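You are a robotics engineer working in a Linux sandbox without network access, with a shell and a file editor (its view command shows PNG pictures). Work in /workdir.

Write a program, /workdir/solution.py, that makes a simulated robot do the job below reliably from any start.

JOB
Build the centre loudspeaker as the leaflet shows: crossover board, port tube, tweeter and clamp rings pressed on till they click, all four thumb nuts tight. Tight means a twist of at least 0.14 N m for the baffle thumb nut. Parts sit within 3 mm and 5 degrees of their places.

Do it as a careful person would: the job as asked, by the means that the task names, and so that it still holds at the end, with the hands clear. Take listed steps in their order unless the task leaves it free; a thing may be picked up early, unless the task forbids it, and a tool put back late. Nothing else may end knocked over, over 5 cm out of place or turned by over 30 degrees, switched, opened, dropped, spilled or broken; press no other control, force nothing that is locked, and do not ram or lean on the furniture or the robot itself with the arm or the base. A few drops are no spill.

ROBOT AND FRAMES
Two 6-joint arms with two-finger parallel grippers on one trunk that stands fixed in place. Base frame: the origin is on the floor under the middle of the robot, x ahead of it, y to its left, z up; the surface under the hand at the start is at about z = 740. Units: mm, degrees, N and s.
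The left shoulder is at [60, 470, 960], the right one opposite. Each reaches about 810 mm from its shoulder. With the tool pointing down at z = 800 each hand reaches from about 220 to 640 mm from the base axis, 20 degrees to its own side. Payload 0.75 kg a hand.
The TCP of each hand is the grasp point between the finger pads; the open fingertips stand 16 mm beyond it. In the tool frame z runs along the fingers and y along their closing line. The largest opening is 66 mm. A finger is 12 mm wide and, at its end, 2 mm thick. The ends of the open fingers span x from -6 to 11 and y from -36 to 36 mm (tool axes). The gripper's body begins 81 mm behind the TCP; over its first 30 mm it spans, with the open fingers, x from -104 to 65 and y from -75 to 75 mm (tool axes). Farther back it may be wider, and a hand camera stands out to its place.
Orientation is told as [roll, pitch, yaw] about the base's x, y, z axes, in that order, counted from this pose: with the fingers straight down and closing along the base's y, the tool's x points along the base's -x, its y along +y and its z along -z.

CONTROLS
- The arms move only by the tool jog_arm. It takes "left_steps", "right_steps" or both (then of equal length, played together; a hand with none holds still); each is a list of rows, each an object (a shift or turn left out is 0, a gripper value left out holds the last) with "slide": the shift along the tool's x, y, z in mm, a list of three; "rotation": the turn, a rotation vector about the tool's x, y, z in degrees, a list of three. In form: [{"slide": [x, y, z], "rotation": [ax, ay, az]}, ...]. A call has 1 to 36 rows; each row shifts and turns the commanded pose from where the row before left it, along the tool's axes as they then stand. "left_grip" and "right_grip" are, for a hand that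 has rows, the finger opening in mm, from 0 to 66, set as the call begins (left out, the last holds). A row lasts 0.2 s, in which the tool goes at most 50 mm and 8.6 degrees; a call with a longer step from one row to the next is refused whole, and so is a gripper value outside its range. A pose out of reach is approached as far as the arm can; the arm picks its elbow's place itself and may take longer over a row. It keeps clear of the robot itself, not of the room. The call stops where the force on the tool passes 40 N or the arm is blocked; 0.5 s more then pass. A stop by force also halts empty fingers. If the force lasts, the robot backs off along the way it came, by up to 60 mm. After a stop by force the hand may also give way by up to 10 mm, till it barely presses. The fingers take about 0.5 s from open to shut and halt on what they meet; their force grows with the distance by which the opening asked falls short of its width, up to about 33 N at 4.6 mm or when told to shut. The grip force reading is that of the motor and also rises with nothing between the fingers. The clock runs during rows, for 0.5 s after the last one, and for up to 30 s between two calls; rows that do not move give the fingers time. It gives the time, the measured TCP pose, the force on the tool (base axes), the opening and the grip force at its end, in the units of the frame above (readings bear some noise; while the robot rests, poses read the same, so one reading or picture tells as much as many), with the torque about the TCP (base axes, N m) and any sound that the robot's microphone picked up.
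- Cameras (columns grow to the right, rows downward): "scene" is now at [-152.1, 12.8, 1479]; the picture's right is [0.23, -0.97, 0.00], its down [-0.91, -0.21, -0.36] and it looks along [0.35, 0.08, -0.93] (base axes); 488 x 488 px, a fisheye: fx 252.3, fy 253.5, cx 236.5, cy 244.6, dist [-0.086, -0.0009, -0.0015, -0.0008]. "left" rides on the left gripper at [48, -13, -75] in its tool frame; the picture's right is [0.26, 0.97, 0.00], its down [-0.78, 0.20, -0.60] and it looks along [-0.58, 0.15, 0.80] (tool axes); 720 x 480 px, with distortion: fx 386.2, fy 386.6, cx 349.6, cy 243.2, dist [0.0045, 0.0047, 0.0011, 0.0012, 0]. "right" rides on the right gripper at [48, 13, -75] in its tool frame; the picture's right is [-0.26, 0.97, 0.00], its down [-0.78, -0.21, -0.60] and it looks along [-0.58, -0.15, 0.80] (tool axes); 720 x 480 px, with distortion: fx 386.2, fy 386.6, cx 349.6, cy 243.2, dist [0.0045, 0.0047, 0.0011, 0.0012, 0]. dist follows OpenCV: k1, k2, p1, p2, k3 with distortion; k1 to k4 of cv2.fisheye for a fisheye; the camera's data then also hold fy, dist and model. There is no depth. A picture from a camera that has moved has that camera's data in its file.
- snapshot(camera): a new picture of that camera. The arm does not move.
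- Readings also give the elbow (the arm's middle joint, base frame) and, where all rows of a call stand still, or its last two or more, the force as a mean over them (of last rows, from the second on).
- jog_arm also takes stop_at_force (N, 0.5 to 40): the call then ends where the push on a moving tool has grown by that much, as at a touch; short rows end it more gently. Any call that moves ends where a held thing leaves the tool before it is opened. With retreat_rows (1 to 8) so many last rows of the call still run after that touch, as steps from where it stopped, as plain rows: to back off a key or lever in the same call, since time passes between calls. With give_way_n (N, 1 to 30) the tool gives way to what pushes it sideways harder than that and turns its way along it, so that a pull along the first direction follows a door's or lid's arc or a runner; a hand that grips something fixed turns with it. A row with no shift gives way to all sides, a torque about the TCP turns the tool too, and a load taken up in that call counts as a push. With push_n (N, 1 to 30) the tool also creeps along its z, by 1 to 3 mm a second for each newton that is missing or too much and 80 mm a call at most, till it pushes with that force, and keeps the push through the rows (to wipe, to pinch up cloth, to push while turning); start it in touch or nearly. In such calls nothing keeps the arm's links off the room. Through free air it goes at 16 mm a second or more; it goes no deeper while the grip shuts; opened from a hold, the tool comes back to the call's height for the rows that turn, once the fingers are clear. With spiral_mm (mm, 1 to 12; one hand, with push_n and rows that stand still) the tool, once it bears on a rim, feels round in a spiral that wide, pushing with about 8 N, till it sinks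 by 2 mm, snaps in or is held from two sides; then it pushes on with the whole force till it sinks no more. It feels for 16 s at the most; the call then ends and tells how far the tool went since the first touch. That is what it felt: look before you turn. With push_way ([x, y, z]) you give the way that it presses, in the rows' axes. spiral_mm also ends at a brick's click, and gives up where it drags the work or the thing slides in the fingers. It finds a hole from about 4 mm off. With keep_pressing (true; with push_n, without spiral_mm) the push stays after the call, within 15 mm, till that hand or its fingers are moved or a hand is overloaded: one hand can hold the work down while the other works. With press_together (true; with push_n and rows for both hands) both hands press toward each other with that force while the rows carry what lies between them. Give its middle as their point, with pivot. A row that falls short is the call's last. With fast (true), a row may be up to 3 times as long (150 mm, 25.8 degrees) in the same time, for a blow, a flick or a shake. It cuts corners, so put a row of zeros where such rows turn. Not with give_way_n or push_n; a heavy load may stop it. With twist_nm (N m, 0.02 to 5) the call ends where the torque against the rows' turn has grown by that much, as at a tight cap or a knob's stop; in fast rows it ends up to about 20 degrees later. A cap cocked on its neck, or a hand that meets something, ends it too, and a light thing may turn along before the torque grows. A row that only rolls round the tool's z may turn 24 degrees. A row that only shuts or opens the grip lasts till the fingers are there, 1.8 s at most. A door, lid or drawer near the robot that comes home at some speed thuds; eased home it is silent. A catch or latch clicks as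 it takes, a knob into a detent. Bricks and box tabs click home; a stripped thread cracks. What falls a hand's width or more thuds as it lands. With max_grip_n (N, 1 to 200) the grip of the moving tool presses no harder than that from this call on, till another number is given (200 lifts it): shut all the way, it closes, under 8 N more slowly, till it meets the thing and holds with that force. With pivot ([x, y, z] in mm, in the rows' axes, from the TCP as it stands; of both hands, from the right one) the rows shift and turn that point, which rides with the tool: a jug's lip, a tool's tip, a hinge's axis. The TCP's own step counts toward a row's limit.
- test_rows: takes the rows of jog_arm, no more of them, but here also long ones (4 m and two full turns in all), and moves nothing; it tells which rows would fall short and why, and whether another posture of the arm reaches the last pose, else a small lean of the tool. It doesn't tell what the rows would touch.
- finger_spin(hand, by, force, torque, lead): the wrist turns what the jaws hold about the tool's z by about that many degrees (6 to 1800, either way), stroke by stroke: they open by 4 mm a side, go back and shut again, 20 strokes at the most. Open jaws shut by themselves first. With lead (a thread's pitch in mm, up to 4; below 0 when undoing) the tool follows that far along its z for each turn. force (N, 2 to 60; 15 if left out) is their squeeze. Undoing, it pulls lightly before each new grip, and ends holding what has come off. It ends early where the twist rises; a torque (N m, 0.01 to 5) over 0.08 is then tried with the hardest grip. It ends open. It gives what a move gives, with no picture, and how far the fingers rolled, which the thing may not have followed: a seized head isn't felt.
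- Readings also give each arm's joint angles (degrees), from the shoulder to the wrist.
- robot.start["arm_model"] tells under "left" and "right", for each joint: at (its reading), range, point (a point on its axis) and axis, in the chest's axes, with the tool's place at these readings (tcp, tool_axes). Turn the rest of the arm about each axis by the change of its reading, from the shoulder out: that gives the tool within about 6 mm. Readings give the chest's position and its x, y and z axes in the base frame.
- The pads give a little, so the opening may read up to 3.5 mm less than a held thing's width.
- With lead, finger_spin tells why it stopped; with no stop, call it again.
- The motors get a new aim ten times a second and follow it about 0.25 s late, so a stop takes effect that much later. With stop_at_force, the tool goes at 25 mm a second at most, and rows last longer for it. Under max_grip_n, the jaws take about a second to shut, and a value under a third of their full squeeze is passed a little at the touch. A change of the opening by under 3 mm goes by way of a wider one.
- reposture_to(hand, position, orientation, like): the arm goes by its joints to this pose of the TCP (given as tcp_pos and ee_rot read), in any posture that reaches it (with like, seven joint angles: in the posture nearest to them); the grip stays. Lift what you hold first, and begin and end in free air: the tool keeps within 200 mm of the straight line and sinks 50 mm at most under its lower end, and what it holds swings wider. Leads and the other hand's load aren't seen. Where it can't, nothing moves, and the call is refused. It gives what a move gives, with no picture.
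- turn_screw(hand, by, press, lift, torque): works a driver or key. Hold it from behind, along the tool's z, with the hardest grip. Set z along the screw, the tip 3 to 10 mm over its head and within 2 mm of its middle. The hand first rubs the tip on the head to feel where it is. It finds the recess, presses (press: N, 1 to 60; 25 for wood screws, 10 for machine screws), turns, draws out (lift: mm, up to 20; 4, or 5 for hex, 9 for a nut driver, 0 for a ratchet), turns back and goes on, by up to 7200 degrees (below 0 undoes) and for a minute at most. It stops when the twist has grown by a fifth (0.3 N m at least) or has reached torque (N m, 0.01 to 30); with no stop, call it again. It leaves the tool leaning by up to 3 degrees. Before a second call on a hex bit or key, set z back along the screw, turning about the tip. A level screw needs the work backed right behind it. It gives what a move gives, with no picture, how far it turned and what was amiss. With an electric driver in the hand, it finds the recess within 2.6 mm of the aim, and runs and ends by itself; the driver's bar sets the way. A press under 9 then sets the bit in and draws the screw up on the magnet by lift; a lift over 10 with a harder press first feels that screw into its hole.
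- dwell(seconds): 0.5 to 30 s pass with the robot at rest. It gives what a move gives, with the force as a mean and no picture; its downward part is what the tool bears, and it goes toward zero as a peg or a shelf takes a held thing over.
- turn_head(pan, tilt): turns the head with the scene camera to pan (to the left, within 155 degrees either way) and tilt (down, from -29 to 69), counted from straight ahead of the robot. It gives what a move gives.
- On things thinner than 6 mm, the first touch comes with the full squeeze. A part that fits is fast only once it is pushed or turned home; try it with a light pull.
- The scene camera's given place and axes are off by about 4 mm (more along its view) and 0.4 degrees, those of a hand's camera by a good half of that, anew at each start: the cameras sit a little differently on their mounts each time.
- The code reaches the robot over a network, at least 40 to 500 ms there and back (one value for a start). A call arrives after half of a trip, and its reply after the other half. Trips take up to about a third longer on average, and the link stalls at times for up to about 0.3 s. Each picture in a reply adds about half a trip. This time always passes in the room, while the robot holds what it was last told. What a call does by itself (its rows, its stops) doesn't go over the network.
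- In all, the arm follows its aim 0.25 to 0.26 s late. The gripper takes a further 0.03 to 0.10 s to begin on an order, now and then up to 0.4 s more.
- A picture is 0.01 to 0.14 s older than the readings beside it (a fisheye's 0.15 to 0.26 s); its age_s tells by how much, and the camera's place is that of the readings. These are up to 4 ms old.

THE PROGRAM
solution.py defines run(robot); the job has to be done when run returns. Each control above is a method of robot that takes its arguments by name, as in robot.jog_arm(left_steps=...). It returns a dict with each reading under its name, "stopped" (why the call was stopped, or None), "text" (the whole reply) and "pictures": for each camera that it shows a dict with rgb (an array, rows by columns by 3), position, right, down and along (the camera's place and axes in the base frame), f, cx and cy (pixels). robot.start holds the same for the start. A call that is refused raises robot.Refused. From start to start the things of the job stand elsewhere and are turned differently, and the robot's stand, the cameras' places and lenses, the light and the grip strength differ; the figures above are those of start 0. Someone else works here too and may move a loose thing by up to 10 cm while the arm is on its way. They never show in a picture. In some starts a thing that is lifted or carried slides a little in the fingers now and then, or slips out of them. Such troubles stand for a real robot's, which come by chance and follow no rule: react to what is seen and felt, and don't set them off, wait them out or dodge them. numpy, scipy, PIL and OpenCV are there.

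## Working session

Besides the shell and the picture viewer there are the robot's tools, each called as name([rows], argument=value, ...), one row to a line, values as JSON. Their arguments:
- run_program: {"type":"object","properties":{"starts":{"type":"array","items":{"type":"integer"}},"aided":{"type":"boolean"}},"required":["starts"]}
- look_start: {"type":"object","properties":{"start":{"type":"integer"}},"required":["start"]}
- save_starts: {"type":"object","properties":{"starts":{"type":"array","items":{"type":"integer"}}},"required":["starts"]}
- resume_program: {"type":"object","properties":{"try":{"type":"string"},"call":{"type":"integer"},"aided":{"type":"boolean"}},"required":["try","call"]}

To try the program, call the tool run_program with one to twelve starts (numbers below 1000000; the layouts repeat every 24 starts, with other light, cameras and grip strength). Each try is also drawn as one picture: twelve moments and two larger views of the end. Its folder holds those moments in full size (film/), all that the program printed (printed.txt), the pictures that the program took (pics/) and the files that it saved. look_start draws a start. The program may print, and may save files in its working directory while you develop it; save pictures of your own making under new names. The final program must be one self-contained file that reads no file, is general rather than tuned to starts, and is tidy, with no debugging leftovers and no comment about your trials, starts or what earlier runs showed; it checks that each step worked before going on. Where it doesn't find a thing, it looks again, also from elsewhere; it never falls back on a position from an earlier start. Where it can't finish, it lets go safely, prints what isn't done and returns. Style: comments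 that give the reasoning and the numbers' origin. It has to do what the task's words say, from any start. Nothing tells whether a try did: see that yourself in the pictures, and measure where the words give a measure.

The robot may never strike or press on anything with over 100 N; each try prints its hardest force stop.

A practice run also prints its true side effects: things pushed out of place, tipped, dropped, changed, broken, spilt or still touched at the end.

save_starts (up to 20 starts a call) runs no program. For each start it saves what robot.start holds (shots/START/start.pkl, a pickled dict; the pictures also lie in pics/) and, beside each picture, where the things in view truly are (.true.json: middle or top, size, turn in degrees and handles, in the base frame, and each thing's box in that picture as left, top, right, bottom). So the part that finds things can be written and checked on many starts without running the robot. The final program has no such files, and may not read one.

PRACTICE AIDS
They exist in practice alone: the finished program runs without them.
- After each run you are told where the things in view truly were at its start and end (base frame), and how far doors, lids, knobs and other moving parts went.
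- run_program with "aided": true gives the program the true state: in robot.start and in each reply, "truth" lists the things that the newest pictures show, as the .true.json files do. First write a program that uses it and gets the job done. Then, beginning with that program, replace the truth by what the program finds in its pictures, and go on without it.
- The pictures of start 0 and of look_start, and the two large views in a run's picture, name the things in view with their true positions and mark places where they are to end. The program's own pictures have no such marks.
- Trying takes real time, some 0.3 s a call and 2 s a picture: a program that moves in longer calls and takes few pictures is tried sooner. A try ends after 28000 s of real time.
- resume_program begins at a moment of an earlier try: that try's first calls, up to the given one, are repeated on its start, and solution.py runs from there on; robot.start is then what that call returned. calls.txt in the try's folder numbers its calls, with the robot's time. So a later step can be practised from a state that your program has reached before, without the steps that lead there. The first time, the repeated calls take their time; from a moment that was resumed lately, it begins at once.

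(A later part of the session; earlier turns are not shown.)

```bash
cd /workdir; cat src/a_geometry.py src/b_shapes.py src/c_kinematics.py
```

```text
import collections
import copy
import functools
import itertools

import cv2
import numpy as np
from scipy.spatial.transform import Rotation

# ----------------------------------------------------------------------------
# Geometry. Poses are 4 x 4 matrices; lengths are mm and angles degrees.
# ----------------------------------------------------------------------------

EX, EY, EZ = np.eye(3)


def rot(vector):
    """Pose that turns by a rotation vector."""
    pose = np.eye(4)
    pose[:3, :3] = cv2.Rodrigues(np.radians(np.asarray(vector, float)))[0]
    return pose


def rx(angle):
    return rot(EX * angle)


def ry(angle):
    return rot(EY * angle)


def rz(angle):
    return rot(EZ * angle)


def shift(x=0.0, y=0.0, z=0.0):
    pose = np.eye(4)
    pose[:3, 3] = x, y, z
    return pose


def inv(pose):
    out = np.eye(4)
    out[:3, :3] = pose[:3, :3].T
    out[:3, 3] = -out[:3, :3] @ pose[:3, 3]
    return out


def apply(pose, points):
    return np.asarray(points, float) @ pose[:3, :3].T + pose[:3, 3]


def norm(vectors):
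    return np.linalg.norm(vectors, axis=-1)


def unit(vectors):
    vectors = np.asarray(vectors, float)
    return vectors / np.maximum(norm(vectors), 1e-9)[..., None]


def wrap(angle, period=360.0):
    return (angle + period / 2) % period - period / 2


def heading(vector):
    return float(np.degrees(np.arctan2(vector[1], vector[0])))


def turn_of(pose):
    return Rotation.from_matrix(pose[:3, :3]).as_rotvec(degrees=True)


def tilt_of(pose):
    """Angle between the pose's z axis and the z axis of its parent frame."""
    return float(np.degrees(np.arccos(np.clip(pose[2, 2], -1, 1))))


def swing(start, end):
    """The smallest rotation vector that takes one direction into another."""
    axis = np.cross(unit(start), unit(end))
    angle = np.degrees(np.arctan2(norm(axis), unit(start) @ unit(end)))
    return unit(axis) * angle


def motion(step, about=(0, 0, 0)):
    """Pose of a six-vector: a shift, and a turn about a point."""
    pose = rot(step[3:6])
    about = np.asarray(about, float)
    pose[:3, 3] = about + step[:3] - pose[:3, :3] @ about
    return pose


def moved(pose, step):
    """The pose shifted, and turned about its own origin, in parent axes."""
    return motion(np.asarray(step, float), pose[:3, 3]) @ pose


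def difference(goal, pose):
    """The six-vector for which moved(pose, step) is goal."""
    return np.r_[goal[:3, 3] - pose[:3, 3], turn_of(goal @ inv(pose))]


def flat_pose(x, y, z, yaw=0.0):
    return shift(x, y, z) @ rz(yaw)


def levelled(pose, z=None):
    """The pose with its tilt taken out, and put at height z if given."""
    return flat_pose(*pose[:2, 3], pose[2, 3] if z is None else z,
                     heading(pose[:, 0]))


def lever(offset):
    """Maps a six-vector about one point to one about a point at offset."""
    out = np.eye(6)
    out[:3, 3:] = np.radians(np.cross(np.eye(3), offset).T)
    return out


def both_axes(pose):
    """The pose's rotation, for six-vectors."""
    return np.kron(np.eye(2), pose[:3, :3])


def grid(*axes):
    """All combinations of the given values, one to a row."""
    return np.array(list(itertools.product(*axes)), float)


def span(low, high, step):
    """Evenly spaced values from low to high, at most step apart."""
    return np.linspace(low, high, int(np.ceil(abs(high - low) / step)) + 1)


# ----------------------------------------------------------------------------
# Shapes: the edges by which a thing is known, and the solids that hide them.
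# ----------------------------------------------------------------------------

# How the colour changes across an edge, going away from the face that it
# bounds, as weights on red, green and blue. ANY takes a change of any kind.
ANY = (0.0, 0.0, 0.0)
DARK = (0.34, 0.33, 0.33)
LIGHT = (-0.34, -0.33, -0.33)
PALE = (0.0, -0.2, -0.8)
GREY = (0.9, 0.0, -0.8)
GREEN = (1.0, -0.2, 0.0)
YELLOW = (-0.5, -0.5, 0.0)
DULL = (1.0, 0.2, -0.2)


class Shape:
    """Edge samples and convex solids of a thing, in its own frame.

    A sample holds a point, its tangent, the outward direction, a colour, and
    whether it is a square corner that only shows as part of the silhouette.
    """

    def __init__(self, step=3.0):
        self.step = step
        self.samples = np.zeros((0, 13))
        self.boxes = []
        self.cones = []
        self.flanks = []

    @staticmethod
    def _rows(points, tangent, outward, colour, corner):
        parts = [np.broadcast_to(np.asarray(part, float), points.shape)
                 for part in (points, tangent, outward, colour)]
        return np.column_stack(parts + [np.full(len(points), float(corner))])

    def _line_rows(self, start, end, outward, colour, step=None, corner=False):
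        start, way = np.array(start, float), np.subtract(end, start)
        count = max(1, int(norm(way) / (step or self.step) + 0.37))
        along = (np.arange(count)[:, None] + 1) / (count + 1)
        return self._rows(start + along * way, unit(way), outward, colour, corner)

    def line(self, start, end, outward, colour=ANY, step=None, corner=False):
        self.samples = np.vstack([self.samples, self._line_rows(
            start, end, outward, colour, step, corner)])

    def circle(self, centre, radius, colour=ANY, step=None, facing=0):
        """A level circle round a disc of that colour.

        facing is 1 or -1 for the silhouette of a solid's top or bottom.
        """
        count = max(12, int(2 * np.pi * radius / (step or self.step)))
        angle = np.arange(count) * 2 * np.pi / count
        out = np.c_[np.cos(angle), np.sin(angle), np.zeros(count)]
        self.samples = np.vstack([self.samples, self._rows(
            centre + radius * out, np.cross(EZ, out), out + facing * EZ, colour,
            facing != 0)])

    def rectangle(self, xs, ys, z, colour=ANY, step=None):
        for x, y, sign in zip(sorted(xs), sorted(ys), (-1, 1)):
            self.line((x, ys[0], z), (x, ys[1], z), sign * EX, colour, step)
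            self.line((xs[0], y, z), (xs[1], y, z), sign * EY, colour, step)

    def box(self, xs, ys, zs, colour=None, step=None):
        """A solid box; with a colour, its silhouette is made of edges."""
        box = np.sort([xs, ys, zs], axis=1).T.astype(float)
        self.boxes.append(box)
        if colour is None:
            return
        middle, half = box.mean(0), (box[1] - box[0]) / 2
        for out in grid(*[(-1, 0, 1)] * 3):
            if np.count_nonzero(out) == 2:
                self.line(middle + half * (out - (out == 0)),
                          middle + half * (out + (out == 0)),
                          out, colour, step, corner=True)

    def cone(self, centre, zs, radii, colour=None):
        """An upright round solid; with a colour, its flanks are edges too."""
        cone = np.array(centre, float), zs, np.broadcast_to(radii, 2)
        self.cones.append(cone)
        if colour is not None:
            self.flanks.append((cone, colour))

    def drum(self, zs, radii, colour=ANY, centre=(0, 0)):
        """A round solid whose whole silhouette is made of edges."""
        self.cone(centre, zs, radii, colour)
        for z, radius, facing in zip(zs, np.broadcast_to(radii, 2), (-1, 1)):
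            self.circle((*centre, z), radius, colour, facing=facing)

    def distance(self, points):
        """How far each point is from the nearest solid; below 0 inside one."""
        nearest = np.full(len(points), np.inf)
        excesses = [np.maximum(low - points, points - high)
                    for low, high in self.boxes]
        for centre, zs, radii in self.cones:
            z = points[:, 2]
            excesses.append(np.c_[
                norm(points[:, :2] - centre) - np.interp(z, zs, radii),
                np.maximum(zs[0] - z, z - zs[1])])
        for excess in excesses:
            nearest = np.minimum(nearest, norm(np.maximum(excess, 0))
                                 + np.minimum(excess.max(1), 0))
        return nearest

    def bounds(self):
        """The lowest and the highest corner of a box round the solids."""
        corners = np.vstack(self.boxes + [
            [np.r_[centre - max(radii), zs[0]], np.r_[centre + max(radii), zs[1]]]
            for centre, zs, radii in self.cones])
        return corners.min(0), corners.max(0)

    def hides(self, points, eye, grow=-0.25):
        """Which points lie behind the solids, grown by a margin."""
        way = eye - points
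        way[np.abs(way) < 1e-6] = 1e-6

        def behind(low, high):
            near, far = (low - grow - points) / way, (high + grow - points) / way
            return (np.maximum(np.minimum(near, far).max(1), 0)
                    < np.minimum(np.maximum(near, far).min(1), 1))

        hidden = np.zeros(len(points), bool)
        if not (self.boxes or self.cones) or not behind(*self.bounds).any():
            return hidden
        for box in self.boxes:
            hidden |= behind(*box)
        level = (way[:, :2] ** 2).sum(1)
        for centre, zs, radii in self.cones:
            # A cone counts as three cylinders that lie inside it.
            cuts = np.linspace(0, 1, 2 if radii[0] == radii[1] else 4)
            offset = points[:, :2] - centre
            nearest = -(offset * way[:, :2]).sum(1) / level
            for part in zip(cuts, cuts[1:]):
                low, high = np.interp(part, (0, 1), zs)
                ends = np.sort(np.clip(
                    (np.array([[low - grow], [high + grow]]) - points[:, 2])
                    / way[:, 2], 0, 1), axis=0)
                closest = offset + np.clip(nearest, *ends)[:, None] * way[:, :2]
                radius = np.interp(part, (0, 1), radii).min() + grow
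                hidden |= (ends[0] < ends[1]) & (norm(closest) < radius)
        return hidden

    def edges(self, eye):
        """The edge samples that can be seen from a point."""
        point, tangent, outward = np.split(self.samples[:, :9], 3, axis=1)
        grazed = (np.abs((outward * (eye - point)).sum(1))
                  < np.abs((np.cross(tangent, outward) * (eye - point)).sum(1)))
        rows = [self.samples[grazed | (self.samples[:, 12] == 0)]]
        for (centre, zs, radii), colour in self.flanks:
            to_eye = eye[:2] - centre
            slope = (radii[1] - radii[0]) / (zs[1] - zs[0])
            cosine = (radii[0] + slope * (eye[2] - zs[0])) / norm(to_eye)
            if abs(cosine) < 0.98:
                for sign in (-1, 1):
                    out = rz(heading(to_eye)
                             + sign * np.degrees(np.arccos(cosine)))[:3, 0]
                    rows.append(self._line_rows(
                        *(np.r_[centre, z] + r * out for z, r in zip(zs, radii)),
                        out, colour, min(self.step, 2.0)))
        rows = np.vstack(rows)
        return rows[~self.hides(rows[:, :3], eye)]


# ----------------------------------------------------------------------------
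# The arm's joints. The link lengths are those of robot.start["arm_model"].
# ----------------------------------------------------------------------------

SIDES = {"left": 1, "right": -1}
UPPER_ARM = float(np.hypot(300.0, 59.5))
ELBOW_KINK = float(np.degrees(np.arctan2(59.5, 300.0)))
FOREARM = 300.0
HAND = 199.8
DOWN = np.diag([-1.0, 1.0, -1.0, 1.0])  # the tool at roll, pitch and yaw 0


def shoulder(side):
    return np.array([60.0, 470.0 * SIDES[side], 960.0])


def distances(points):
    """How far points are from each shoulder, seen from above."""
    return np.array([norm((points - shoulder(side))[..., :2]) for side in SIDES])


def joint_axes(side):
    roll = -SIDES[side] * EZ
    return np.array([roll, EY, EY, roll, EY, roll])


def links(side, joints, errors=None):
    """The frames of the six joints and the tool; errors displace the joints."""
    offsets = (shoulder(side), (0, 0, 0), (59.5, 0, 300.0), (0, 0, 0),
               (0, 0, FOREARM), (0, 0, 0))
    frames, frame = [], np.eye(4)
    for n, axis in enumerate(joint_axes(side)):
        frame = frame @ shift(*offsets[n])
        if errors is not None:
            frame = frame @ motion(errors[n])
        frames.append(frame)
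        frame = frame @ rot(axis * joints[n])
    return frames + [frame @ shift(z=HAND)]


def forward(side, joints):
    return links(side, joints)[-1]


def inverse(side, pose):
    """The joints for a tool pose, elbow up; stretched if it is out of reach."""
    wrist = pose[:3, 3] - HAND * pose[:3, 2] - shoulder(side)
    bend = np.arccos(np.clip((wrist @ wrist - UPPER_ARM ** 2 - FOREARM ** 2)
                             / (2 * UPPER_ARM * FOREARM), -1, 1))
    lean = np.arctan2(norm(wrist[:2]), wrist[2]) - np.arctan2(
        FOREARM * np.sin(bend), UPPER_ARM + FOREARM * np.cos(bend))
    bend, lean, sign = np.degrees(bend), np.degrees(lean), -SIDES[side]
    rest = inv(rz(heading(wrist)) @ ry(lean + bend)) @ pose
    return np.array([sign * heading(wrist), lean - ELBOW_KINK, bend + ELBOW_KINK,
                     sign * heading(rest[:, 2]), tilt_of(rest),
                     sign * heading((-rest[2, 0], rest[2, 1]))])


def jacobian(side, joints):
    """The tool's step, as moved() takes it, for a degree of each joint."""
    *frames, tool = links(side, joints)
    frames = np.array(frames)
    axes = np.einsum("nab,nb->na", frames[:, :3, :3], joint_axes(side))
    arms = tool[:3, 3] - frames[:, :3, 3]
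    return np.vstack([np.radians(np.cross(axes, arms)).T, axes.T])


def read_pose(side, reply):
    pose = shift(*reply[side + "_tcp_pos"])
    pose[:3, :3] = Rotation.from_euler("xyz", reply[side + "_ee_rot"],
                                       degrees=True).as_matrix()
    return pose @ DOWN
```

```bash
cd /workdir; cat src/d_view.py src/e_gripper.py
```

```text
# ----------------------------------------------------------------------------
# Pictures, and fitting a shape's edges to them.
# ----------------------------------------------------------------------------

# An edge is taken to be found to within a third of a pixel, but neighbouring
# samples share their errors; this larger spread keeps fits from being too sure.
EDGE_PX = 1.0
# Steps to try, in standard deviations; the first is no step at all.
SCATTER = np.vstack([np.zeros(6), np.random.default_rng(0).normal(0, 1.2, (1500, 6))])


class Fit:
    """A fitted pose, with what the picture says about it."""

    def __init__(self, pose, sureness=np.zeros((6, 6)), share=0.0, count=0):
        self.pose = pose
        self.sureness = sureness  # information on moved(pose, step)
        self.share = share  # of the edge samples in view, the part that matched
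        self.count = count

    def good(self, share=0.5, count=30):
        return self.share >= share and self.count >= count


class View:
    """One picture, with the pose that its camera is believed to have had."""

    def __init__(self, picture, camera=None):
        self.rgb = np.ascontiguousarray(picture["rgb"])
        self.size = np.array(self.rgb.shape[1::-1])
        self.focal = np.array([picture["f"], picture.get("fy", picture["f"])])
        self.centre = np.array([picture["cx"], picture["cy"]])
        self.lens = np.asarray(picture.get("dist", np.zeros(5)), float)
        self.fisheye = picture.get("model") == "fisheye"
        self.given = shift(*picture["position"])
        self.given[:3, :3] = Rotation.from_matrix(np.column_stack(
            [picture[axis] for axis in ("right", "down", "along")])).as_matrix()
        self.camera = self.given if camera is None else camera
        self.smooth = cv2.GaussianBlur(self.rgb.astype(np.float32), (0, 0), 0.7)
        self.free = np.ones(self.rgb.shape[:2], bool)  # not behind the fingers
        self.wood = np.ones(3)  # the tints of the bench in this camera
        self.slopes = {}

    def pixels(self, local):
        """Pixels of points given in the camera's frame."""
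        flat = local[..., :2] / np.maximum(local[..., 2:], 1.0)
        square = (flat ** 2).sum(-1, keepdims=True)
        if self.fisheye:
            radius = np.sqrt(square) + 1e-9
            angle = np.arctan(radius)
            flat = flat / radius * angle * np.polyval(
                np.r_[self.lens[3::-1], 1.0], angle ** 2)
        else:
            skew = self.lens[3:1:-1]
            square = np.minimum(square, 9.0)
            flat = (flat * (1 + square * (self.lens[0] + self.lens[1] * square)
                            + 2 * np.clip(flat @ skew, -0.1, 0.1)[..., None])
                    + square * skew)
        return flat * self.focal + self.centre

    def project(self, points):
        return self.pixels(apply(inv(self.camera), points))

    def on_level(self, pixels, z):
        """Where the rays through pixels of a hand camera meet a level plane."""
        matrix = np.diag(np.r_[self.focal, 1.0])
        matrix[:2, 2] = self.centre
        flat = cv2.undistortPoints(np.reshape(pixels, (-1, 1, 2)).astype(float),
                                   matrix, self.lens)[:, 0]
        rays = np.c_[flat, np.ones(len(flat))] @ self.camera[:3, :3].T
        eye = self.camera[:3, 3]
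        return eye + rays * (z - eye[2]) / np.minimum(rays[:, 2:], -1e-3)

    def sees(self, pixels, border=3):
        """Which pixels are in the picture and clear of the fingers."""
        inside = ((pixels > border) & (pixels < self.size - 1 - border)).all(-1)
        index = np.clip(pixels + 0.5, 0, self.size - 1).astype(int)
        return inside & self.free[index[..., 1], index[..., 0]]

    def shows(self, points, cover=()):
        """Which points are in plain sight; cover holds (shape, pose) pairs."""
        seen = self.sees(self.project(points))
        for shape, pose in cover:
            if seen.any():
                seen[seen] = ~shape.hides(apply(inv(pose), points[seen]),
                                          apply(inv(pose), self.camera[:3, 3]), 1.5)
        return seen

    def detail(self, points, cover=()):
        """Pixels to a level millimetre at points; 0 where they are not seen."""
        ray = self.camera[:3, 3] - points
        return self.shows(points, cover) * self.focal[0] * ray[:, 2] / norm(ray) ** 2

    def painted(self, points, paint):
        """Which points show tints between the bounds of paint."""
        index = np.clip(self.project(points) + 0.5, 0, self.size - 1).astype(int)
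        here = tints(self.smooth[index[..., 1], index[..., 0]]) / self.wood
        return ((here >= paint[0]) & (here <= paint[1])).all(-1)

    def visible(self, shape, pose, cover=()):
        """The edge samples of a shape that are in plain sight."""
        rows = shape.edges(apply(inv(pose), self.camera[:3, 3]))
        return rows[self.shows(apply(pose, rows[:, :3]), cover)] if cover else rows

    def outline(self, rows, pose):
        """Pixels of edge samples, and their outward normals in the picture."""
        here = self.project(apply(pose, rows[:, :3]))
        along, out = (self.project(apply(pose, rows[:, :3] + 0.1 * way)) - here
                      for way in (rows[:, 3:6], rows[:, 6:9]))
        normal = unit(along[:, ::-1] * (1, -1))
        return here, normal * np.where((normal * out).sum(1) < 0, -1, 1)[:, None]

    def rank(self, shape, pose, steps, about=None, blur=2.0, cover=(), most=250,
             full=0.08):
        """How well a shape's edges lie on the picture's, after each step.

        Up to most samples are tried; a contrast of full counts fully.
        """
        if blur not in self.slopes:
            soft = cv2.GaussianBlur(self.smooth, (0, 0), blur)
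            scale = blur / 8 / (soft.mean(2, keepdims=True) + 25)
            self.slopes[blur] = np.stack(
                [cv2.Sobel(soft, -1, *way) * scale for way in ((1, 0), (0, 1))],
                2).reshape(-1, 2, 3)
        rows = self.visible(shape, pose, cover)
        rows = rows[::len(rows) // most + 1]
        if not len(rows):
            return np.zeros(len(steps))
        normal = self.outline(rows, pose)[1].astype(np.float32)
        about = pose[:3, 3] if about is None else about
        arms = apply(pose, rows[:, :3]) - about
        scores = []
        for some in np.array_split(steps, len(steps) // 500 + 1):
            turns = Rotation.from_rotvec(some[:, 3:], degrees=True).as_matrix()
            pixels = self.project(arms @ turns.transpose(0, 2, 1)
                                  + about + some[:, None, :3])
            seen = self.sees(pixels)
            index = np.clip(pixels + 0.5, 0, self.size - 1).astype(int)
            slope = np.einsum("knac,na->knc", self.slopes[blur][
                index[..., 1] * self.size[0] + index[..., 0]], normal)
            strength = np.clip(response(slope, rows[:, 9:12]) / full, -0.3, 1)
            # A few samples that happen to lie on edges are no evidence.
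            scores.append((strength * seen).sum(1)
                          / (seen.sum(1) + 0.15 * len(rows)))
        return np.concatenate(scores)

    def search(self, shape, pose, steps, about=None, blur=2.0, cover=()):
        """The pose after the step that ranks best, and its score."""
        about = pose[:3, 3] if about is None else about
        scores = self.rank(shape, pose, steps, about, blur, cover)
        return motion(steps[scores.argmax()], about) @ pose, scores.max()

    def scan(self, shape, z, xs, ys, yaws):
        """The best fit of a large, level thing anywhere in a region."""
        middle = np.mean(xs), np.mean(ys)
        steps = grid(span(*xs, 10) - middle[0], span(*ys, 10) - middle[1], *[[0]] * 4)
        pose, _ = max((self.search(shape, flat_pose(*middle, z, yaw), steps, blur=1.3)
                       for yaw in span(*yaws, 5)), key=lambda found: found[1])
        return self.locate(shape, pose, (6, 6, 0.1, 0.01, 0.01, 2))

    def locate(self, shape, pose, spread, cover=(), tries=3):
        """Fit a shape that may be too far off for its edges to be matched.

        Poses drawn from its spread are ranked on a blurred picture, then
        ever closer round the best ones on a sharper picture.
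        """
        doubt = covariance(spread)
        steps = SCATTER @ np.linalg.cholesky(doubt).T
        points = apply(pose, self.visible(shape, pose, cover)[:, :3])
        points = points[self.sees(self.project(points))]
        if len(points) < 8:
            return Fit(pose)
        astray = np.mean([norm(self.project(apply(motion(step, pose[:3, 3]), points))
                               - self.project(points)) for step in steps[:30]])
        blur = 4.0 if astray > 15 else 2.0
        scores = self.rank(shape, pose, steps[:int(100 + 8 * astray ** 2)],
                           blur=blur, cover=cover)
        fits = []
        for step in steps[np.argsort(-scores)[:tries]]:
            guess = moved(pose, step)
            for pixels, blur in ((6, 2.0), (2, 1.3)):
                if astray > 1.5 * pixels:
                    guess, _ = self.search(shape, guess, steps[:400] * pixels / astray,
                                           blur=blur, cover=cover)
            fits.append(self.fit(shape, guess, doubt, cover, pose, (5, 3, 3, 2, 2)))
        return max(fits, key=lambda fit: fit.share * fit.count ** 0.3)

    def match(self, pixels, normal, colour, reach):
        """Offsets along the normals to the likeliest edges, and their worth."""
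        steps = np.arange(-reach - 2, reach + 3)
        profile = 0
        for aside in (-1, 0, 1):
            where = (pixels + aside * normal[:, ::-1] * (1, -1))[:, None] \
                + steps[:, None] * normal[:, None]
            profile = profile + cv2.remap(
                self.smooth, where.astype(np.float32), None, cv2.INTER_LINEAR,
                borderMode=cv2.BORDER_REPLICATE) / 3
        slope = response((profile[:, 2:] - profile[:, :-2]) / 2, colour[:, None])
        before, here, after = slope[:, :-2], slope[:, 1:-1], slope[:, 2:]
        # The grain of the wood stays under a contrast of about 1 % a pixel.
        contrast = here / (profile[:, 2:-2].mean(2) + 25)
        offsets = steps[2:-2] + 0.5 * (before - after) / np.minimum(
            before - 2 * here + after, -1e-6)
        worth = np.clip((contrast - 0.008) / 0.03, 0, 1)
        worth *= (here >= before) & (here > after) & self.sees(
            pixels[:, None] + steps[2:-2, None] * normal[:, None])
        liking = (worth * np.clip(contrast, 0, 0.15) ** 0.5
                  / (1 + (1.5 * steps[2:-2] / reach) ** 2))
        best = np.arange(len(pixels)), liking.argmax(1)
        return np.where(worth[best] > 0, offsets[best], 0), worth[best]

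    def fit(self, shape, pose, spread, cover=(), prior=None,
            reaches=(8, 5, 3, 2, 2)):
        """Move a shape until its edges lie on those in the picture.

        spread tells how far the pose may be from prior: six standard
        deviations or a covariance, of a step as moved() takes it.
        """
        prior = pose if prior is None else prior
        pull = np.linalg.inv(covariance(spread))
        result = Fit(pose)
        for reach in reaches:
            rows = self.visible(shape, pose, cover)
            pixels, normal = self.outline(rows, pose)
            seen = self.sees(pixels)
            if seen.sum() < 8:
                return Fit(pose)
            rows, pixels, normal = rows[seen], pixels[seen], normal[seen]
            offsets, worth = self.match(pixels, normal, rows[:, 9:12], reach)
            points = apply(pose, rows[:, :3])
            by_shift = np.stack(
                [((self.project(points + 0.1 * axis) - pixels) * normal).sum(1)
                 for axis in np.eye(3)], 1) / 0.1
            slopes = np.c_[by_shift,
                           np.radians(np.cross(points - pose[:3, 3], by_shift))]
            back, step = difference(prior, pose), np.zeros(6)
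            for width in np.array([0.8, 0.5, 0.35, 0.3, 0.3]) * reach:
                left = offsets - slopes @ step
                weight = worth / (1 + (left / width) ** 2) ** 1.5 / EDGE_PX ** 2
                sureness = slopes.T @ (slopes * weight[:, None])
                step = np.linalg.solve(
                    sureness + pull, slopes.T @ (weight * offsets) + pull @ back)
            pose = moved(pose, step)
            hit = (worth > 0.15) & (np.abs(offsets - slopes @ step) < 1.2)
            result = Fit(pose, sureness, float(hit.mean()), int(hit.sum()))
        return result


def tints(colours):
    """Brightness, green over red and blue over red."""
    return np.concatenate([colours.mean(-1, keepdims=True),
                           colours[..., 1:] / (colours[..., :1] + 1)], -1)


def wood_in(views):
    """The tints of the bench: it is most of what is both bright and warm."""
    some = tints(np.vstack([view.smooth[::8, ::8][view.free[::8, ::8]] for view in views]))
    return np.median(some[(some[:, 2] < 0.78)
                          & (some[:, 0] > np.percentile(some[:, 0], 45))], axis=0)


def fit_in_all(views, shape, pose, spread, cover=(), most=4):
    """One pose for a shape from the pictures that show it best."""
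    def worth(view):
        rows = shape.edges(apply(inv(pose), view.camera[:3, 3]))
        detail = view.detail(apply(pose, rows[::3, :3]), cover)
        return detail.mean() * (detail > 0).mean()

    ranked = sorted(((worth(view), view) for view in views), key=lambda pair: -pair[0])
    fits = [view.locate(shape, pose, spread, cover, tries=1)
            for value, view in ranked[:most] if value > 0.45 * ranked[0][0]]
    fits = [fit for fit in fits if fit.count]
    if not fits:
        return Fit(pose)
    matrix, pull = np.linalg.inv(covariance(spread)) / 100, np.zeros(6)
    for fit in fits:
        # The cameras' own poses are good to a millimetre and a tenth of a degree.
        weight = fit.share ** 6 * np.linalg.inv(
            np.linalg.inv(fit.sureness + np.linalg.inv(covariance(spread)))
            + covariance((1, 1, 1, 0.1, 0.1, 0.1)))
        matrix, pull = matrix + weight, pull + weight @ difference(fit.pose, pose)
    count = sum(fit.count for fit in fits)
    return Fit(moved(pose, np.linalg.solve(matrix, pull)), matrix,
               count / (8 + sum(fit.count / fit.share for fit in fits)), count)


def response(slope, colour):
    """Strength of colour slopes in the sense that their edges should have."""
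    return np.where(colour.any(-1), (slope * colour).sum(-1),
                    np.sqrt((slope ** 2).mean(-1)))


def covariance(spread):
    spread = np.asarray(spread, float)
    return np.diag(spread ** 2) if spread.ndim == 1 else spread


# ----------------------------------------------------------------------------
# The gripper, in the tool's frame. A finger's y counts from its pad; the
# figures are triangulated from its outline in the hand cameras.
# ----------------------------------------------------------------------------

OPEN = 66.0
TIP = np.array([3.8, 0.0, 15.7])  # the middle of the fingers' 10 mm wide ends
# The four long edges of a finger's blade, each from its tip to its root:
# inside far from the camera, inside near it, outside near and outside far.
BLADE = np.array([[(-1.3, 0.0, 15.7), (-23.1, 6.0, -45.0)],
                  [(8.9, 0.0, 15.7), (19.5, 6.0, -45.0)],
                  [(8.6, 2.1, 15.7), (20.7, 28.7, -45.0)],
                  [(-1.3, 2.1, 15.7), (-23.1, 28.7, -45.0)]])
KNUCKLE = np.array([(16.6 + 11.4 * np.cos(angle), y, 11.4 * np.sin(angle) - 50.9)
                    for angle in np.radians(range(-60, 150, 10)) for y in (6.5, 25.2)]
                   + [(x, y, -68.0) for x in (-20.0, 22.0) for y in (6.5, 25.2)])


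def on_fingers(points, gap):
    """Points of one finger, placed on each of the two."""
    return [(points + EY * gap / 2) * (1, sign, 1) for sign in (-1, 1)]


def finger_shape(gap):
    """The edges that outline the open fingers, as a hand camera sees them."""
    shape = Shape(1.0)
    for sign, blade in zip((-1, 1), on_fingers(BLADE, gap)):
        for edge, outward in ((0, -sign * EY), (2, EX + sign * EY)):
            shape.line(blade[edge, 0], blade[edge].mean(0), outward, DARK)
        shape.line(blade[0, 0], blade[1, 0], -sign * EY, DARK, 0.4)
    return shape


def clear_of_fingers(view, mount, gap):
    """The pixels that the fingers leave free, less a margin for blur."""
    hidden = np.zeros(view.free.shape, np.uint8)
    for solid in on_fingers(BLADE.reshape(-1, 3), gap) + on_fingers(KNUCKLE, gap):
        corners = view.pixels(apply(inv(mount), solid)).round().astype(np.int32)
        cv2.fillConvexPoly(hidden, cv2.convexHull(corners), 1)
    return cv2.dilate(hidden, np.ones((9, 9), np.uint8)) == 0


@functools.lru_cache(maxsize=None)
def gripper_points(side, gap, margin):
    """Points all over the gripper, grown by a margin except beyond its tips."""
    rings = BLADE[:, 0] + np.linspace(0, 1, 12)[:, None, None] ** 1.4 * (
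        BLADE[:, 1] - BLADE[:, 0])
    finger = np.vstack([(rings + part * (np.roll(rings, 1, 1) - rings)).reshape(-1, 3)
                        for part in (0, 1 / 3, 2 / 3)] + [KNUCKLE[::5]])
    points = on_fingers(finger, gap)
    eye = -13 * SIDES[side]
    # The slide rail, the hand camera, the bracket opposite it, and the wrist.
    for xs, ys, zs, step in (((-25, 25), (-75, 75), (-110, -70), 13),
                             ((25, 66), (eye - 11, eye + 11), (-92, -66), 12),
                             ((-104, -30), (-25, 25), (-150, -92), 20),
                             ((-35, 35), (-40, 40), (-230, -110), 35)):
        box = grid(*(span(*ends, step) for ends in (xs, ys, zs)))
        points.append(box[((box == box[0]) | (box == box[-1])).any(1)])
    points = np.vstack(points)
    return points + margin * (unit(points * (1, 1, 0)) + EZ * (points[:, 2:] < -40))
```

```bash
cd /workdir; cat src/f_parts.py src/g_calibration.py
```

```text
# ----------------------------------------------------------------------------
# The things of the job, each with its origin in the middle of its underside.
# The sizes are measured from calibrated hand-camera pictures of the parts.
# ----------------------------------------------------------------------------

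TABLE = 740.0
RIM = 74.9  # the height of the cabinet's walls
STUDS = grid((-134.2, 134.2), (-44.1, 44.1))
STUD_TOP = 96.0
FRONT = RIM + 9.0  # the height of the baffle's face
# The baffle's openings along its middle: x and radius.
PORT_HOLE, TWEETER_HOLE = (-98.0, 13.15), (20.0, 16.15)
WOOFER_HOLES = (-40.0, 23.6), (80.0, 23.6)
TRAY_FLOOR = 6.0
BAFFLE_POSTS = 18.0  # the height at which the baffle lies in its tray
NESTS = (85, 78, 22), (85, -10, 22), (85, -88, 16.5), (-5, -88, 19.5)


def cabinet_shape():
    """The open cabinet; its x points away from the terminals."""
    shape = Shape(4.0)
    shape.rectangle((-145, 145), (-54.9, 54.9), RIM, step=8)
    shape.rectangle((-136.4, 136.4), (-46.25, 46.25), RIM, step=6)
    shape.box((-145, 145), (-55, 55), (0, 9.5))
    shape.box((-157, -145), (-18, 18), (24, 36))  # terminals
    for sign in (-1, 1):
        shape.box((-145, 145), (sign * 46.25, sign * 54.9), (0, RIM))
        shape.box((sign * 136.4, sign * 145), (-54.9, 54.9), (0, RIM))
        for x in (-83.1, -67.0):  # rails
            shape.box((x - 3.1, x + 3.1), (sign * 42, sign * 46.25), (10, 71), DARK)
        for x in (5, 55):  # posts
            shape.circle((x, sign * 20, 14.4), 4.5, PALE)
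    for x in (-58.5, -11.5, 71.5, 118.5):  # ribs
        shape.box((x - 2.2, x + 2.2), (-46.25, 46.25), (10, 13.9), DARK)
    for stud in STUDS:
        shape.cone(stud, (RIM + 6, STUD_TOP - 1.5), 2.9, ANY)
        shape.circle((*stud, STUD_TOP), 2.1, facing=1)
        signs = np.r_[np.sign(stud), 1]
        inner, outer = signs * (125.3, 35.25, RIM), signs * (136.4, 46.25, 0)
        shape.box(*zip(inner, outer))  # corner block
        shape.line(inner, (outer[0], inner[1], RIM), -signs * EY)
        shape.line(inner, (inner[0], outer[1], RIM), -signs * EX)
    return shape


def rim_shape():
    """The cabinet as the head sees it: a bright rim round shaded walls."""
    shape = Shape(8.0)
    shape.rectangle((-136, 136), (-46, 46), RIM, DARK)
    shape.rectangle((-145, 145), (-55, 55), RIM, LIGHT)
    shape.rectangle((-145, 145), (-55, 55), 0, DARK)
    shape.box((-145, 145), (-55, 55), (0, RIM - 1))
    return shape


def tray_shape(x, y, nests=()):
    shape = Shape(8.0)
    for *centre, radius in nests:
        shape.cone(centre, (TRAY_FLOOR, 13), radius)
    shape.rectangle((-x, x), (-y, y), 8, GREY)
    shape.box((-x, x), (-y, y), (0, TRAY_FLOOR))
    for sign in (-1, 1):
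        shape.box((sign * (x - 3), sign * x), (-y, y), (0, 8))
        shape.box((-x, x), (sign * (y - 3), sign * y), (0, 8))
    return shape


def edge_shape():
    """The bench's front edge, against the darker floor."""
    shape = Shape(10.0)
    shape.line((0, -300, 0), (0, 300, 0), -EX, LIGHT)
    return shape


def leaflet_shape():
    """The leaflet on its stand, leaning back along x from its bottom edge."""
    shape = Shape(10.0)
    corners = [(0, -210, 3), (0, 210, 3), (120, 210, 262), (120, -210, 262)]
    for n, outward in enumerate((-EZ, EY, EZ, -EY)):
        shape.line(corners[n], corners[(n + 1) % 4], outward, PALE)
    for part in np.arange(10) / 10:
        shape.box((120 * part + 13, 190), (-209, 209), (0, 262 * part + 26))
    return shape


def baffle_shape(top):
    """A plate with the baffle's holes: the baffle, or the cabinet under it."""
    shape = Shape(2.0)
    shape.box((-145, 145), (-55, 55), (0, top), DARK, 6)
    for x, radius in (PORT_HOLE, TWEETER_HOLE, *WOOFER_HOLES):
        shape.circle((x, 0, top), radius)
    for stud in STUDS:
        if top == FRONT:
            shape.cone(stud, (FRONT + 1, STUD_TOP - 1.5), 2.9, ANY)
            shape.circle((*stud, STUD_TOP), 2.1, facing=1)
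        else:
            shape.circle((*stud, top), 3.5)
    return shape


def board_shape():
    shape = Shape(2.0)
    shape.box((-31.1, 31.1), (-26.1, 26.1), (0, 1.4), GREEN, 3)
    for hole in ((25, 20), (25, -20), (-25, -20)):
        shape.circle((*hole, 1.4), 2.4, np.negative(GREEN))
    shape.cone((-4, -4), (1.4, 22), 13.5)  # coil
    shape.circle((-4, -4, 22), 14.05, PALE)
    shape.box((19.2, 27), (-11, 11), (1.4, 8.7))  # resistor
    shape.rectangle((19.2, 27), (-11, 11), 8.7, PALE)
    shape.box((-16, 8), (15, 24), (1.4, 10.5))  # capacitor
    return shape


def brace_shape():
    """A frame round a window, with its corners cut off."""
    shape = Shape(2.5)
    shape.rectangle((-4, 4), (-42, 42), 64)
    for sign in (-1, 1):
        post, bar = sign * 26.4, 32 + sign * 16.5
        shape.box((-4, 4), (post, sign * 45.5), (3.5, 60.5))
        shape.box((-4, 4), (-42, 42), (bar, 32 + sign * 32))
        for x in (-4, 4):
            shape.line((x, sign * 45.5, 8), (x, sign * 45.5, 60.5),
                       (np.sign(x), sign, 0), corner=True)
            shape.line((x, post, 15.5), (x, post, 48.5), -sign * EY)
            shape.line((x, -post, bar), (x, post, bar), -sign * EZ)
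    return shape


def pad_shape():
    shape = Shape(3.0)
    shape.box((-19.8, 19.8), (-43.9, 43.9), (0.5, 21.6), DULL)
    return shape


def round_shape(drums, circles=()):
    """A turned part: drums (heights, radii, colour), circles (z, radius, colour)."""
    shape = Shape(min(2.0, np.max(drums[-1][1]) / 8))
    for drum in drums:
        shape.drum(*drum)
    for z, radius, colour in circles:
        shape.circle((0, 0, z), radius, colour)
    return shape


def hollow_shape(drums, circles, depth):
    """A turned part whose top lets one see that far into it."""
    shape = round_shape(drums, circles)
    centre, (low, high), radii = shape.cones.pop()
    shape.cone(centre, (low, high - depth), radii)
    return shape


class Kind:
    """A sort of part: how it looks, how it is taken and where it belongs.

    paint    bounds on brightness, green over red and blue over red, each as a
             multiple of the bench's wood, that hold at the points of face
    grip     where the fingertips close on it, and width its thickness there
    period   the turn about z after which it looks the same; 0 if it is round
    seats    its places in the cabinet's frame
    entry    how far above its seat it first meets the rim that guides it
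    tips     the turns about y by which it can lie tipped over
    """

    def __init__(self, name, shape, grip, width, seats, entry, period=0, body=None,
                 paint=((0, 9),) * 3, face=None, flat_sided=False, tips=()):
        self.name, self.shape, self.body = name, shape, body or shape
        self.grip, self.width = np.array(grip, float), width
        self.seats, self.entry = [shift(*seat) for seat in seats], entry
        self.period, self.flat_sided, self.tips = period, flat_sided, tips
        self.top = self.body.bounds[1][2]
        self.paint = np.array(paint, float).T
        self.face = np.array([grip] if face is None else face, float)


def round_kind(name, drums, circles, depth=0.0, **rest):
    return Kind(name, hollow_shape(drums, circles, depth), body=round_shape(drums),
                width=2 * drums[-1][1], **rest)


def around(radius, z):
    return [apply(rz(angle), (radius, 0, z)) for angle in range(0, 360, 60)]


CABINET = cabinet_shape()
CLOSED_CABINET = baffle_shape(FRONT)
BOARD = Kind("crossover board", board_shape(), grip=(-4, -4, 12.5), width=27.5,
             seats=[(30, 0, 14.4)], entry=4.5, period=360,
             paint=((0.3, 1.1), (1.27, 9), (0, 9)),
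             face=[(-26, -8, 1), (-26, 18, 1), (15, 19, 1), (15, -20, 1), (-12, -23, 1)])
BRACE = Kind("window brace", brace_shape(), grip=(0, 0, 52), width=8,
             seats=[(-75, 0, 9.5)], entry=65, period=180, flat_sided=True,
             paint=((0.3, 1.2), (0, 1), (0, 0.97)), face=grid([0], span(-38, 38, 16), [60]))
PAD = Kind("felt pad", pad_shape(), grip=(0, 0, 11), width=40,
           seats=[(-35, 0, 9.5), (95, 0, 9.5)], entry=65, period=180, flat_sided=True,
           paint=((0.5, 1.15), (1.07, 1.26), (1.3, 9)),
           face=grid((-11, 11), (-32, 0, 32), [22]))
# The baffle is taken by the web between two openings, near its middle.
BAFFLE = Kind("baffle", baffle_shape(9.0), grip=(-6.25, 0, -3), width=22.5,
              seats=[(0, 0, RIM)], entry=STUD_TOP - RIM, period=360, flat_sided=True)
NUT = round_kind(
    "thumb nut", [((0, 4), 7.0, ANY), ((4, 14), 10.0, ANY)],
    [(0, 3.8, DULL), (14, 3.8, DULL)], grip=(0, 0, 6),
    seats=[(*stud, FRONT) for stud in STUDS[[0, 3, 1, 2]]], entry=STUD_TOP - FRONT,
    paint=((0.25, 9), (0, 9), (0, 0.87)), face=around(6, 11), tips=(53, 90, 180))
TWEETER = round_kind(
    "tweeter", [((1, 14), 15.3, DARK), ((14, 24.7), 19.3, ANY)],
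    [(24.9, 14.0, ANY), (21, 9.4, DARK)], 5, grip=(0, 0, 16.5),
    seats=[(TWEETER_HOLE[0], 0, FRONT - 14)], entry=14,
    paint=((0, 0.65), (0, 1.3), (1.15, 9)), face=around(4, 22), tips=(72, 180))
TUBE = round_kind(
    "port tube", [((1.5, 46), 12.5, DARK), ((46, 54), 17.0, DARK)],
    [(54, 11.0, DARK)], grip=(0, 0, 47.5),
    seats=[(PORT_HOLE[0], 0, FRONT - 46)], entry=46,
    paint=((0, 0.65), (0, 1.3), (1.15, 9)), face=around(10, 50), tips=(85, 180))
WOOFER = round_kind(
    "woofer", [((0, 16), 15.9, ANY), ((16, 34), (15.5, 23), DARK), ((34, 42), 27.0, DARK)],
    [(39.7, 19.5, YELLOW)], 3, grip=(0, 0, 35.5),
    seats=[(x, 0, FRONT - 34) for x, _ in WOOFER_HOLES], entry=34,
    paint=((0.5, 9), (0.88, 9), (0, 0.8)), face=around(13, 37), tips=(72, 180))
RING = round_kind(
    "clamp ring", [((0, 12), 29.7, ANY)], [(12, 23.75, DARK)], grip=(0, 0, 4),
    seats=[(x, 0, FRONT) for x, _ in WOOFER_HOLES], entry=8,
    paint=((0.9, 9), (0, 9), (1.15, 9)), face=around(26.5, 12), tips=(90, 180))
KINDS = BOARD, BRACE, PAD, BAFFLE, NUT, TWEETER, TUBE, WOOFER, RING  # the leaflet's order


# ----------------------------------------------------------------------------
# Calibration: where the hands truly are, learnt from pictures of the cabinet.
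# ----------------------------------------------------------------------------

# How far each joint, and last the camera, may sit from where it is said to:
# standard deviations of a shift and a turn. The joints' zeros account for the
# 2 to 6 degrees that the task names, the rest for its "some millimetres".
LINK_SPREAD = np.array([[3.5, 3.5, 1.0, 0.25, 0.30, 0.90],
                        [0.3, 0.4, 0.3, 0.06, 0.25, 0.05],
                        [0.4, 0.4, 0.7, 0.05, 0.30, 0.05],
                        [0.4, 0.4, 0.5, 0.05, 0.05, 2.70],
                        [0.3, 0.3, 0.5, 0.05, 1.30, 0.05],
                        [0.4, 0.3, 0.5, 0.08, 0.05, 1.90],
                        [1.7, 1.7, 1.7, 0.17, 0.17, 0.17]])
# What this model leaves unexplained in any one picture: flex, and readings.
SIGHTING_SPREAD = np.array([0.15, 0.15, 0.15, 0.05, 0.05, 0.05])


class Calibration:
    """Least-squares estimate of both arms' errors and of landmarks' places.

    A landmark is a thing that lies level and still at a known height.
    """

    def __init__(self, mounts):
        self.mounts = mounts
        self.errors = {side: np.zeros_like(LINK_SPREAD) for side in SIDES}
        self.landmarks = []
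        self.sightings = []
        self.doubt = np.diag(np.tile(LINK_SPREAD.ravel(), 2) ** 2)

    def frames(self, side, joints):
        *frames, tool = links(side, joints, self.errors[side])
        return frames + [tool @ self.mounts[side] @ motion(self.errors[side][6])]

    def camera(self, side, joints):
        return self.frames(side, joints)[-1]

    def slopes(self, side, joints, point):
        """How the errors move something at a point that rides on the camera."""
        own = np.hstack([lever(point - frame[:3, 3]) @ both_axes(frame)
                         for frame in self.frames(side, joints)])
        return np.hstack([own * (other == side) for other in SIDES])

    def spread(self, side, joints, point):
        """Covariance of where a thing at a point will seem to be."""
        slopes = self.slopes(side, joints, point)
        return slopes @ self.doubt[:slopes.shape[1], :slopes.shape[1]] @ slopes.T

    def new_landmark(self, pose):
        self.landmarks.append(pose)
        return len(self.landmarks) - 1

    def add(self, landmark, view, fit):
        doubt = np.linalg.inv(fit.sureness + 1e-4 * np.eye(6))
        sureness = np.linalg.inv(doubt + np.diag(SIGHTING_SPREAD ** 2))
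        self.sightings.append((landmark, view.side, view.joints,
                               inv(view.camera) @ fit.pose, sureness))
        for leeway in (1e6, 1e6, 400.0, 100.0, 100.0):
            self.improve(leeway)

    def improve(self, leeway):
        """One Gauss-Newton step; sightings that miss by more count for less."""
        size = 2 * LINK_SPREAD.size
        errors = np.r_[np.ravel(list(self.errors.values())),
                       np.zeros(3 * len(self.landmarks))]
        matrix = np.diag(np.r_[np.tile(LINK_SPREAD.ravel(), 2),
                               np.full(len(errors) - size, 30.0)] ** -2)
        pull = -matrix @ errors
        for landmark, side, joints, seen, sureness in self.sightings:
            pose = self.camera(side, joints) @ seen
            miss = difference(self.landmarks[landmark], pose)
            slopes = np.zeros((6, len(errors)))
            slopes[:, :size] = self.slopes(side, joints, pose[:3, 3])
            slopes[[0, 1, 5], size + 3 * landmark + np.arange(3)] = -1
            weight = sureness / (1 + miss @ sureness @ miss / leeway)
            matrix += slopes.T @ weight @ slopes
            pull += slopes.T @ weight @ miss
        self.doubt = np.linalg.inv(matrix)
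        step = self.doubt @ pull
        for side, change in zip(SIDES, step[:size].reshape(2, -1, 6)):
            self.errors[side] += change
        self.landmarks = [moved(pose, (x, y, 0, 0, 0, yaw)) for pose, (x, y, yaw)
                          in zip(self.landmarks, step[size:].reshape(-1, 3))]
```

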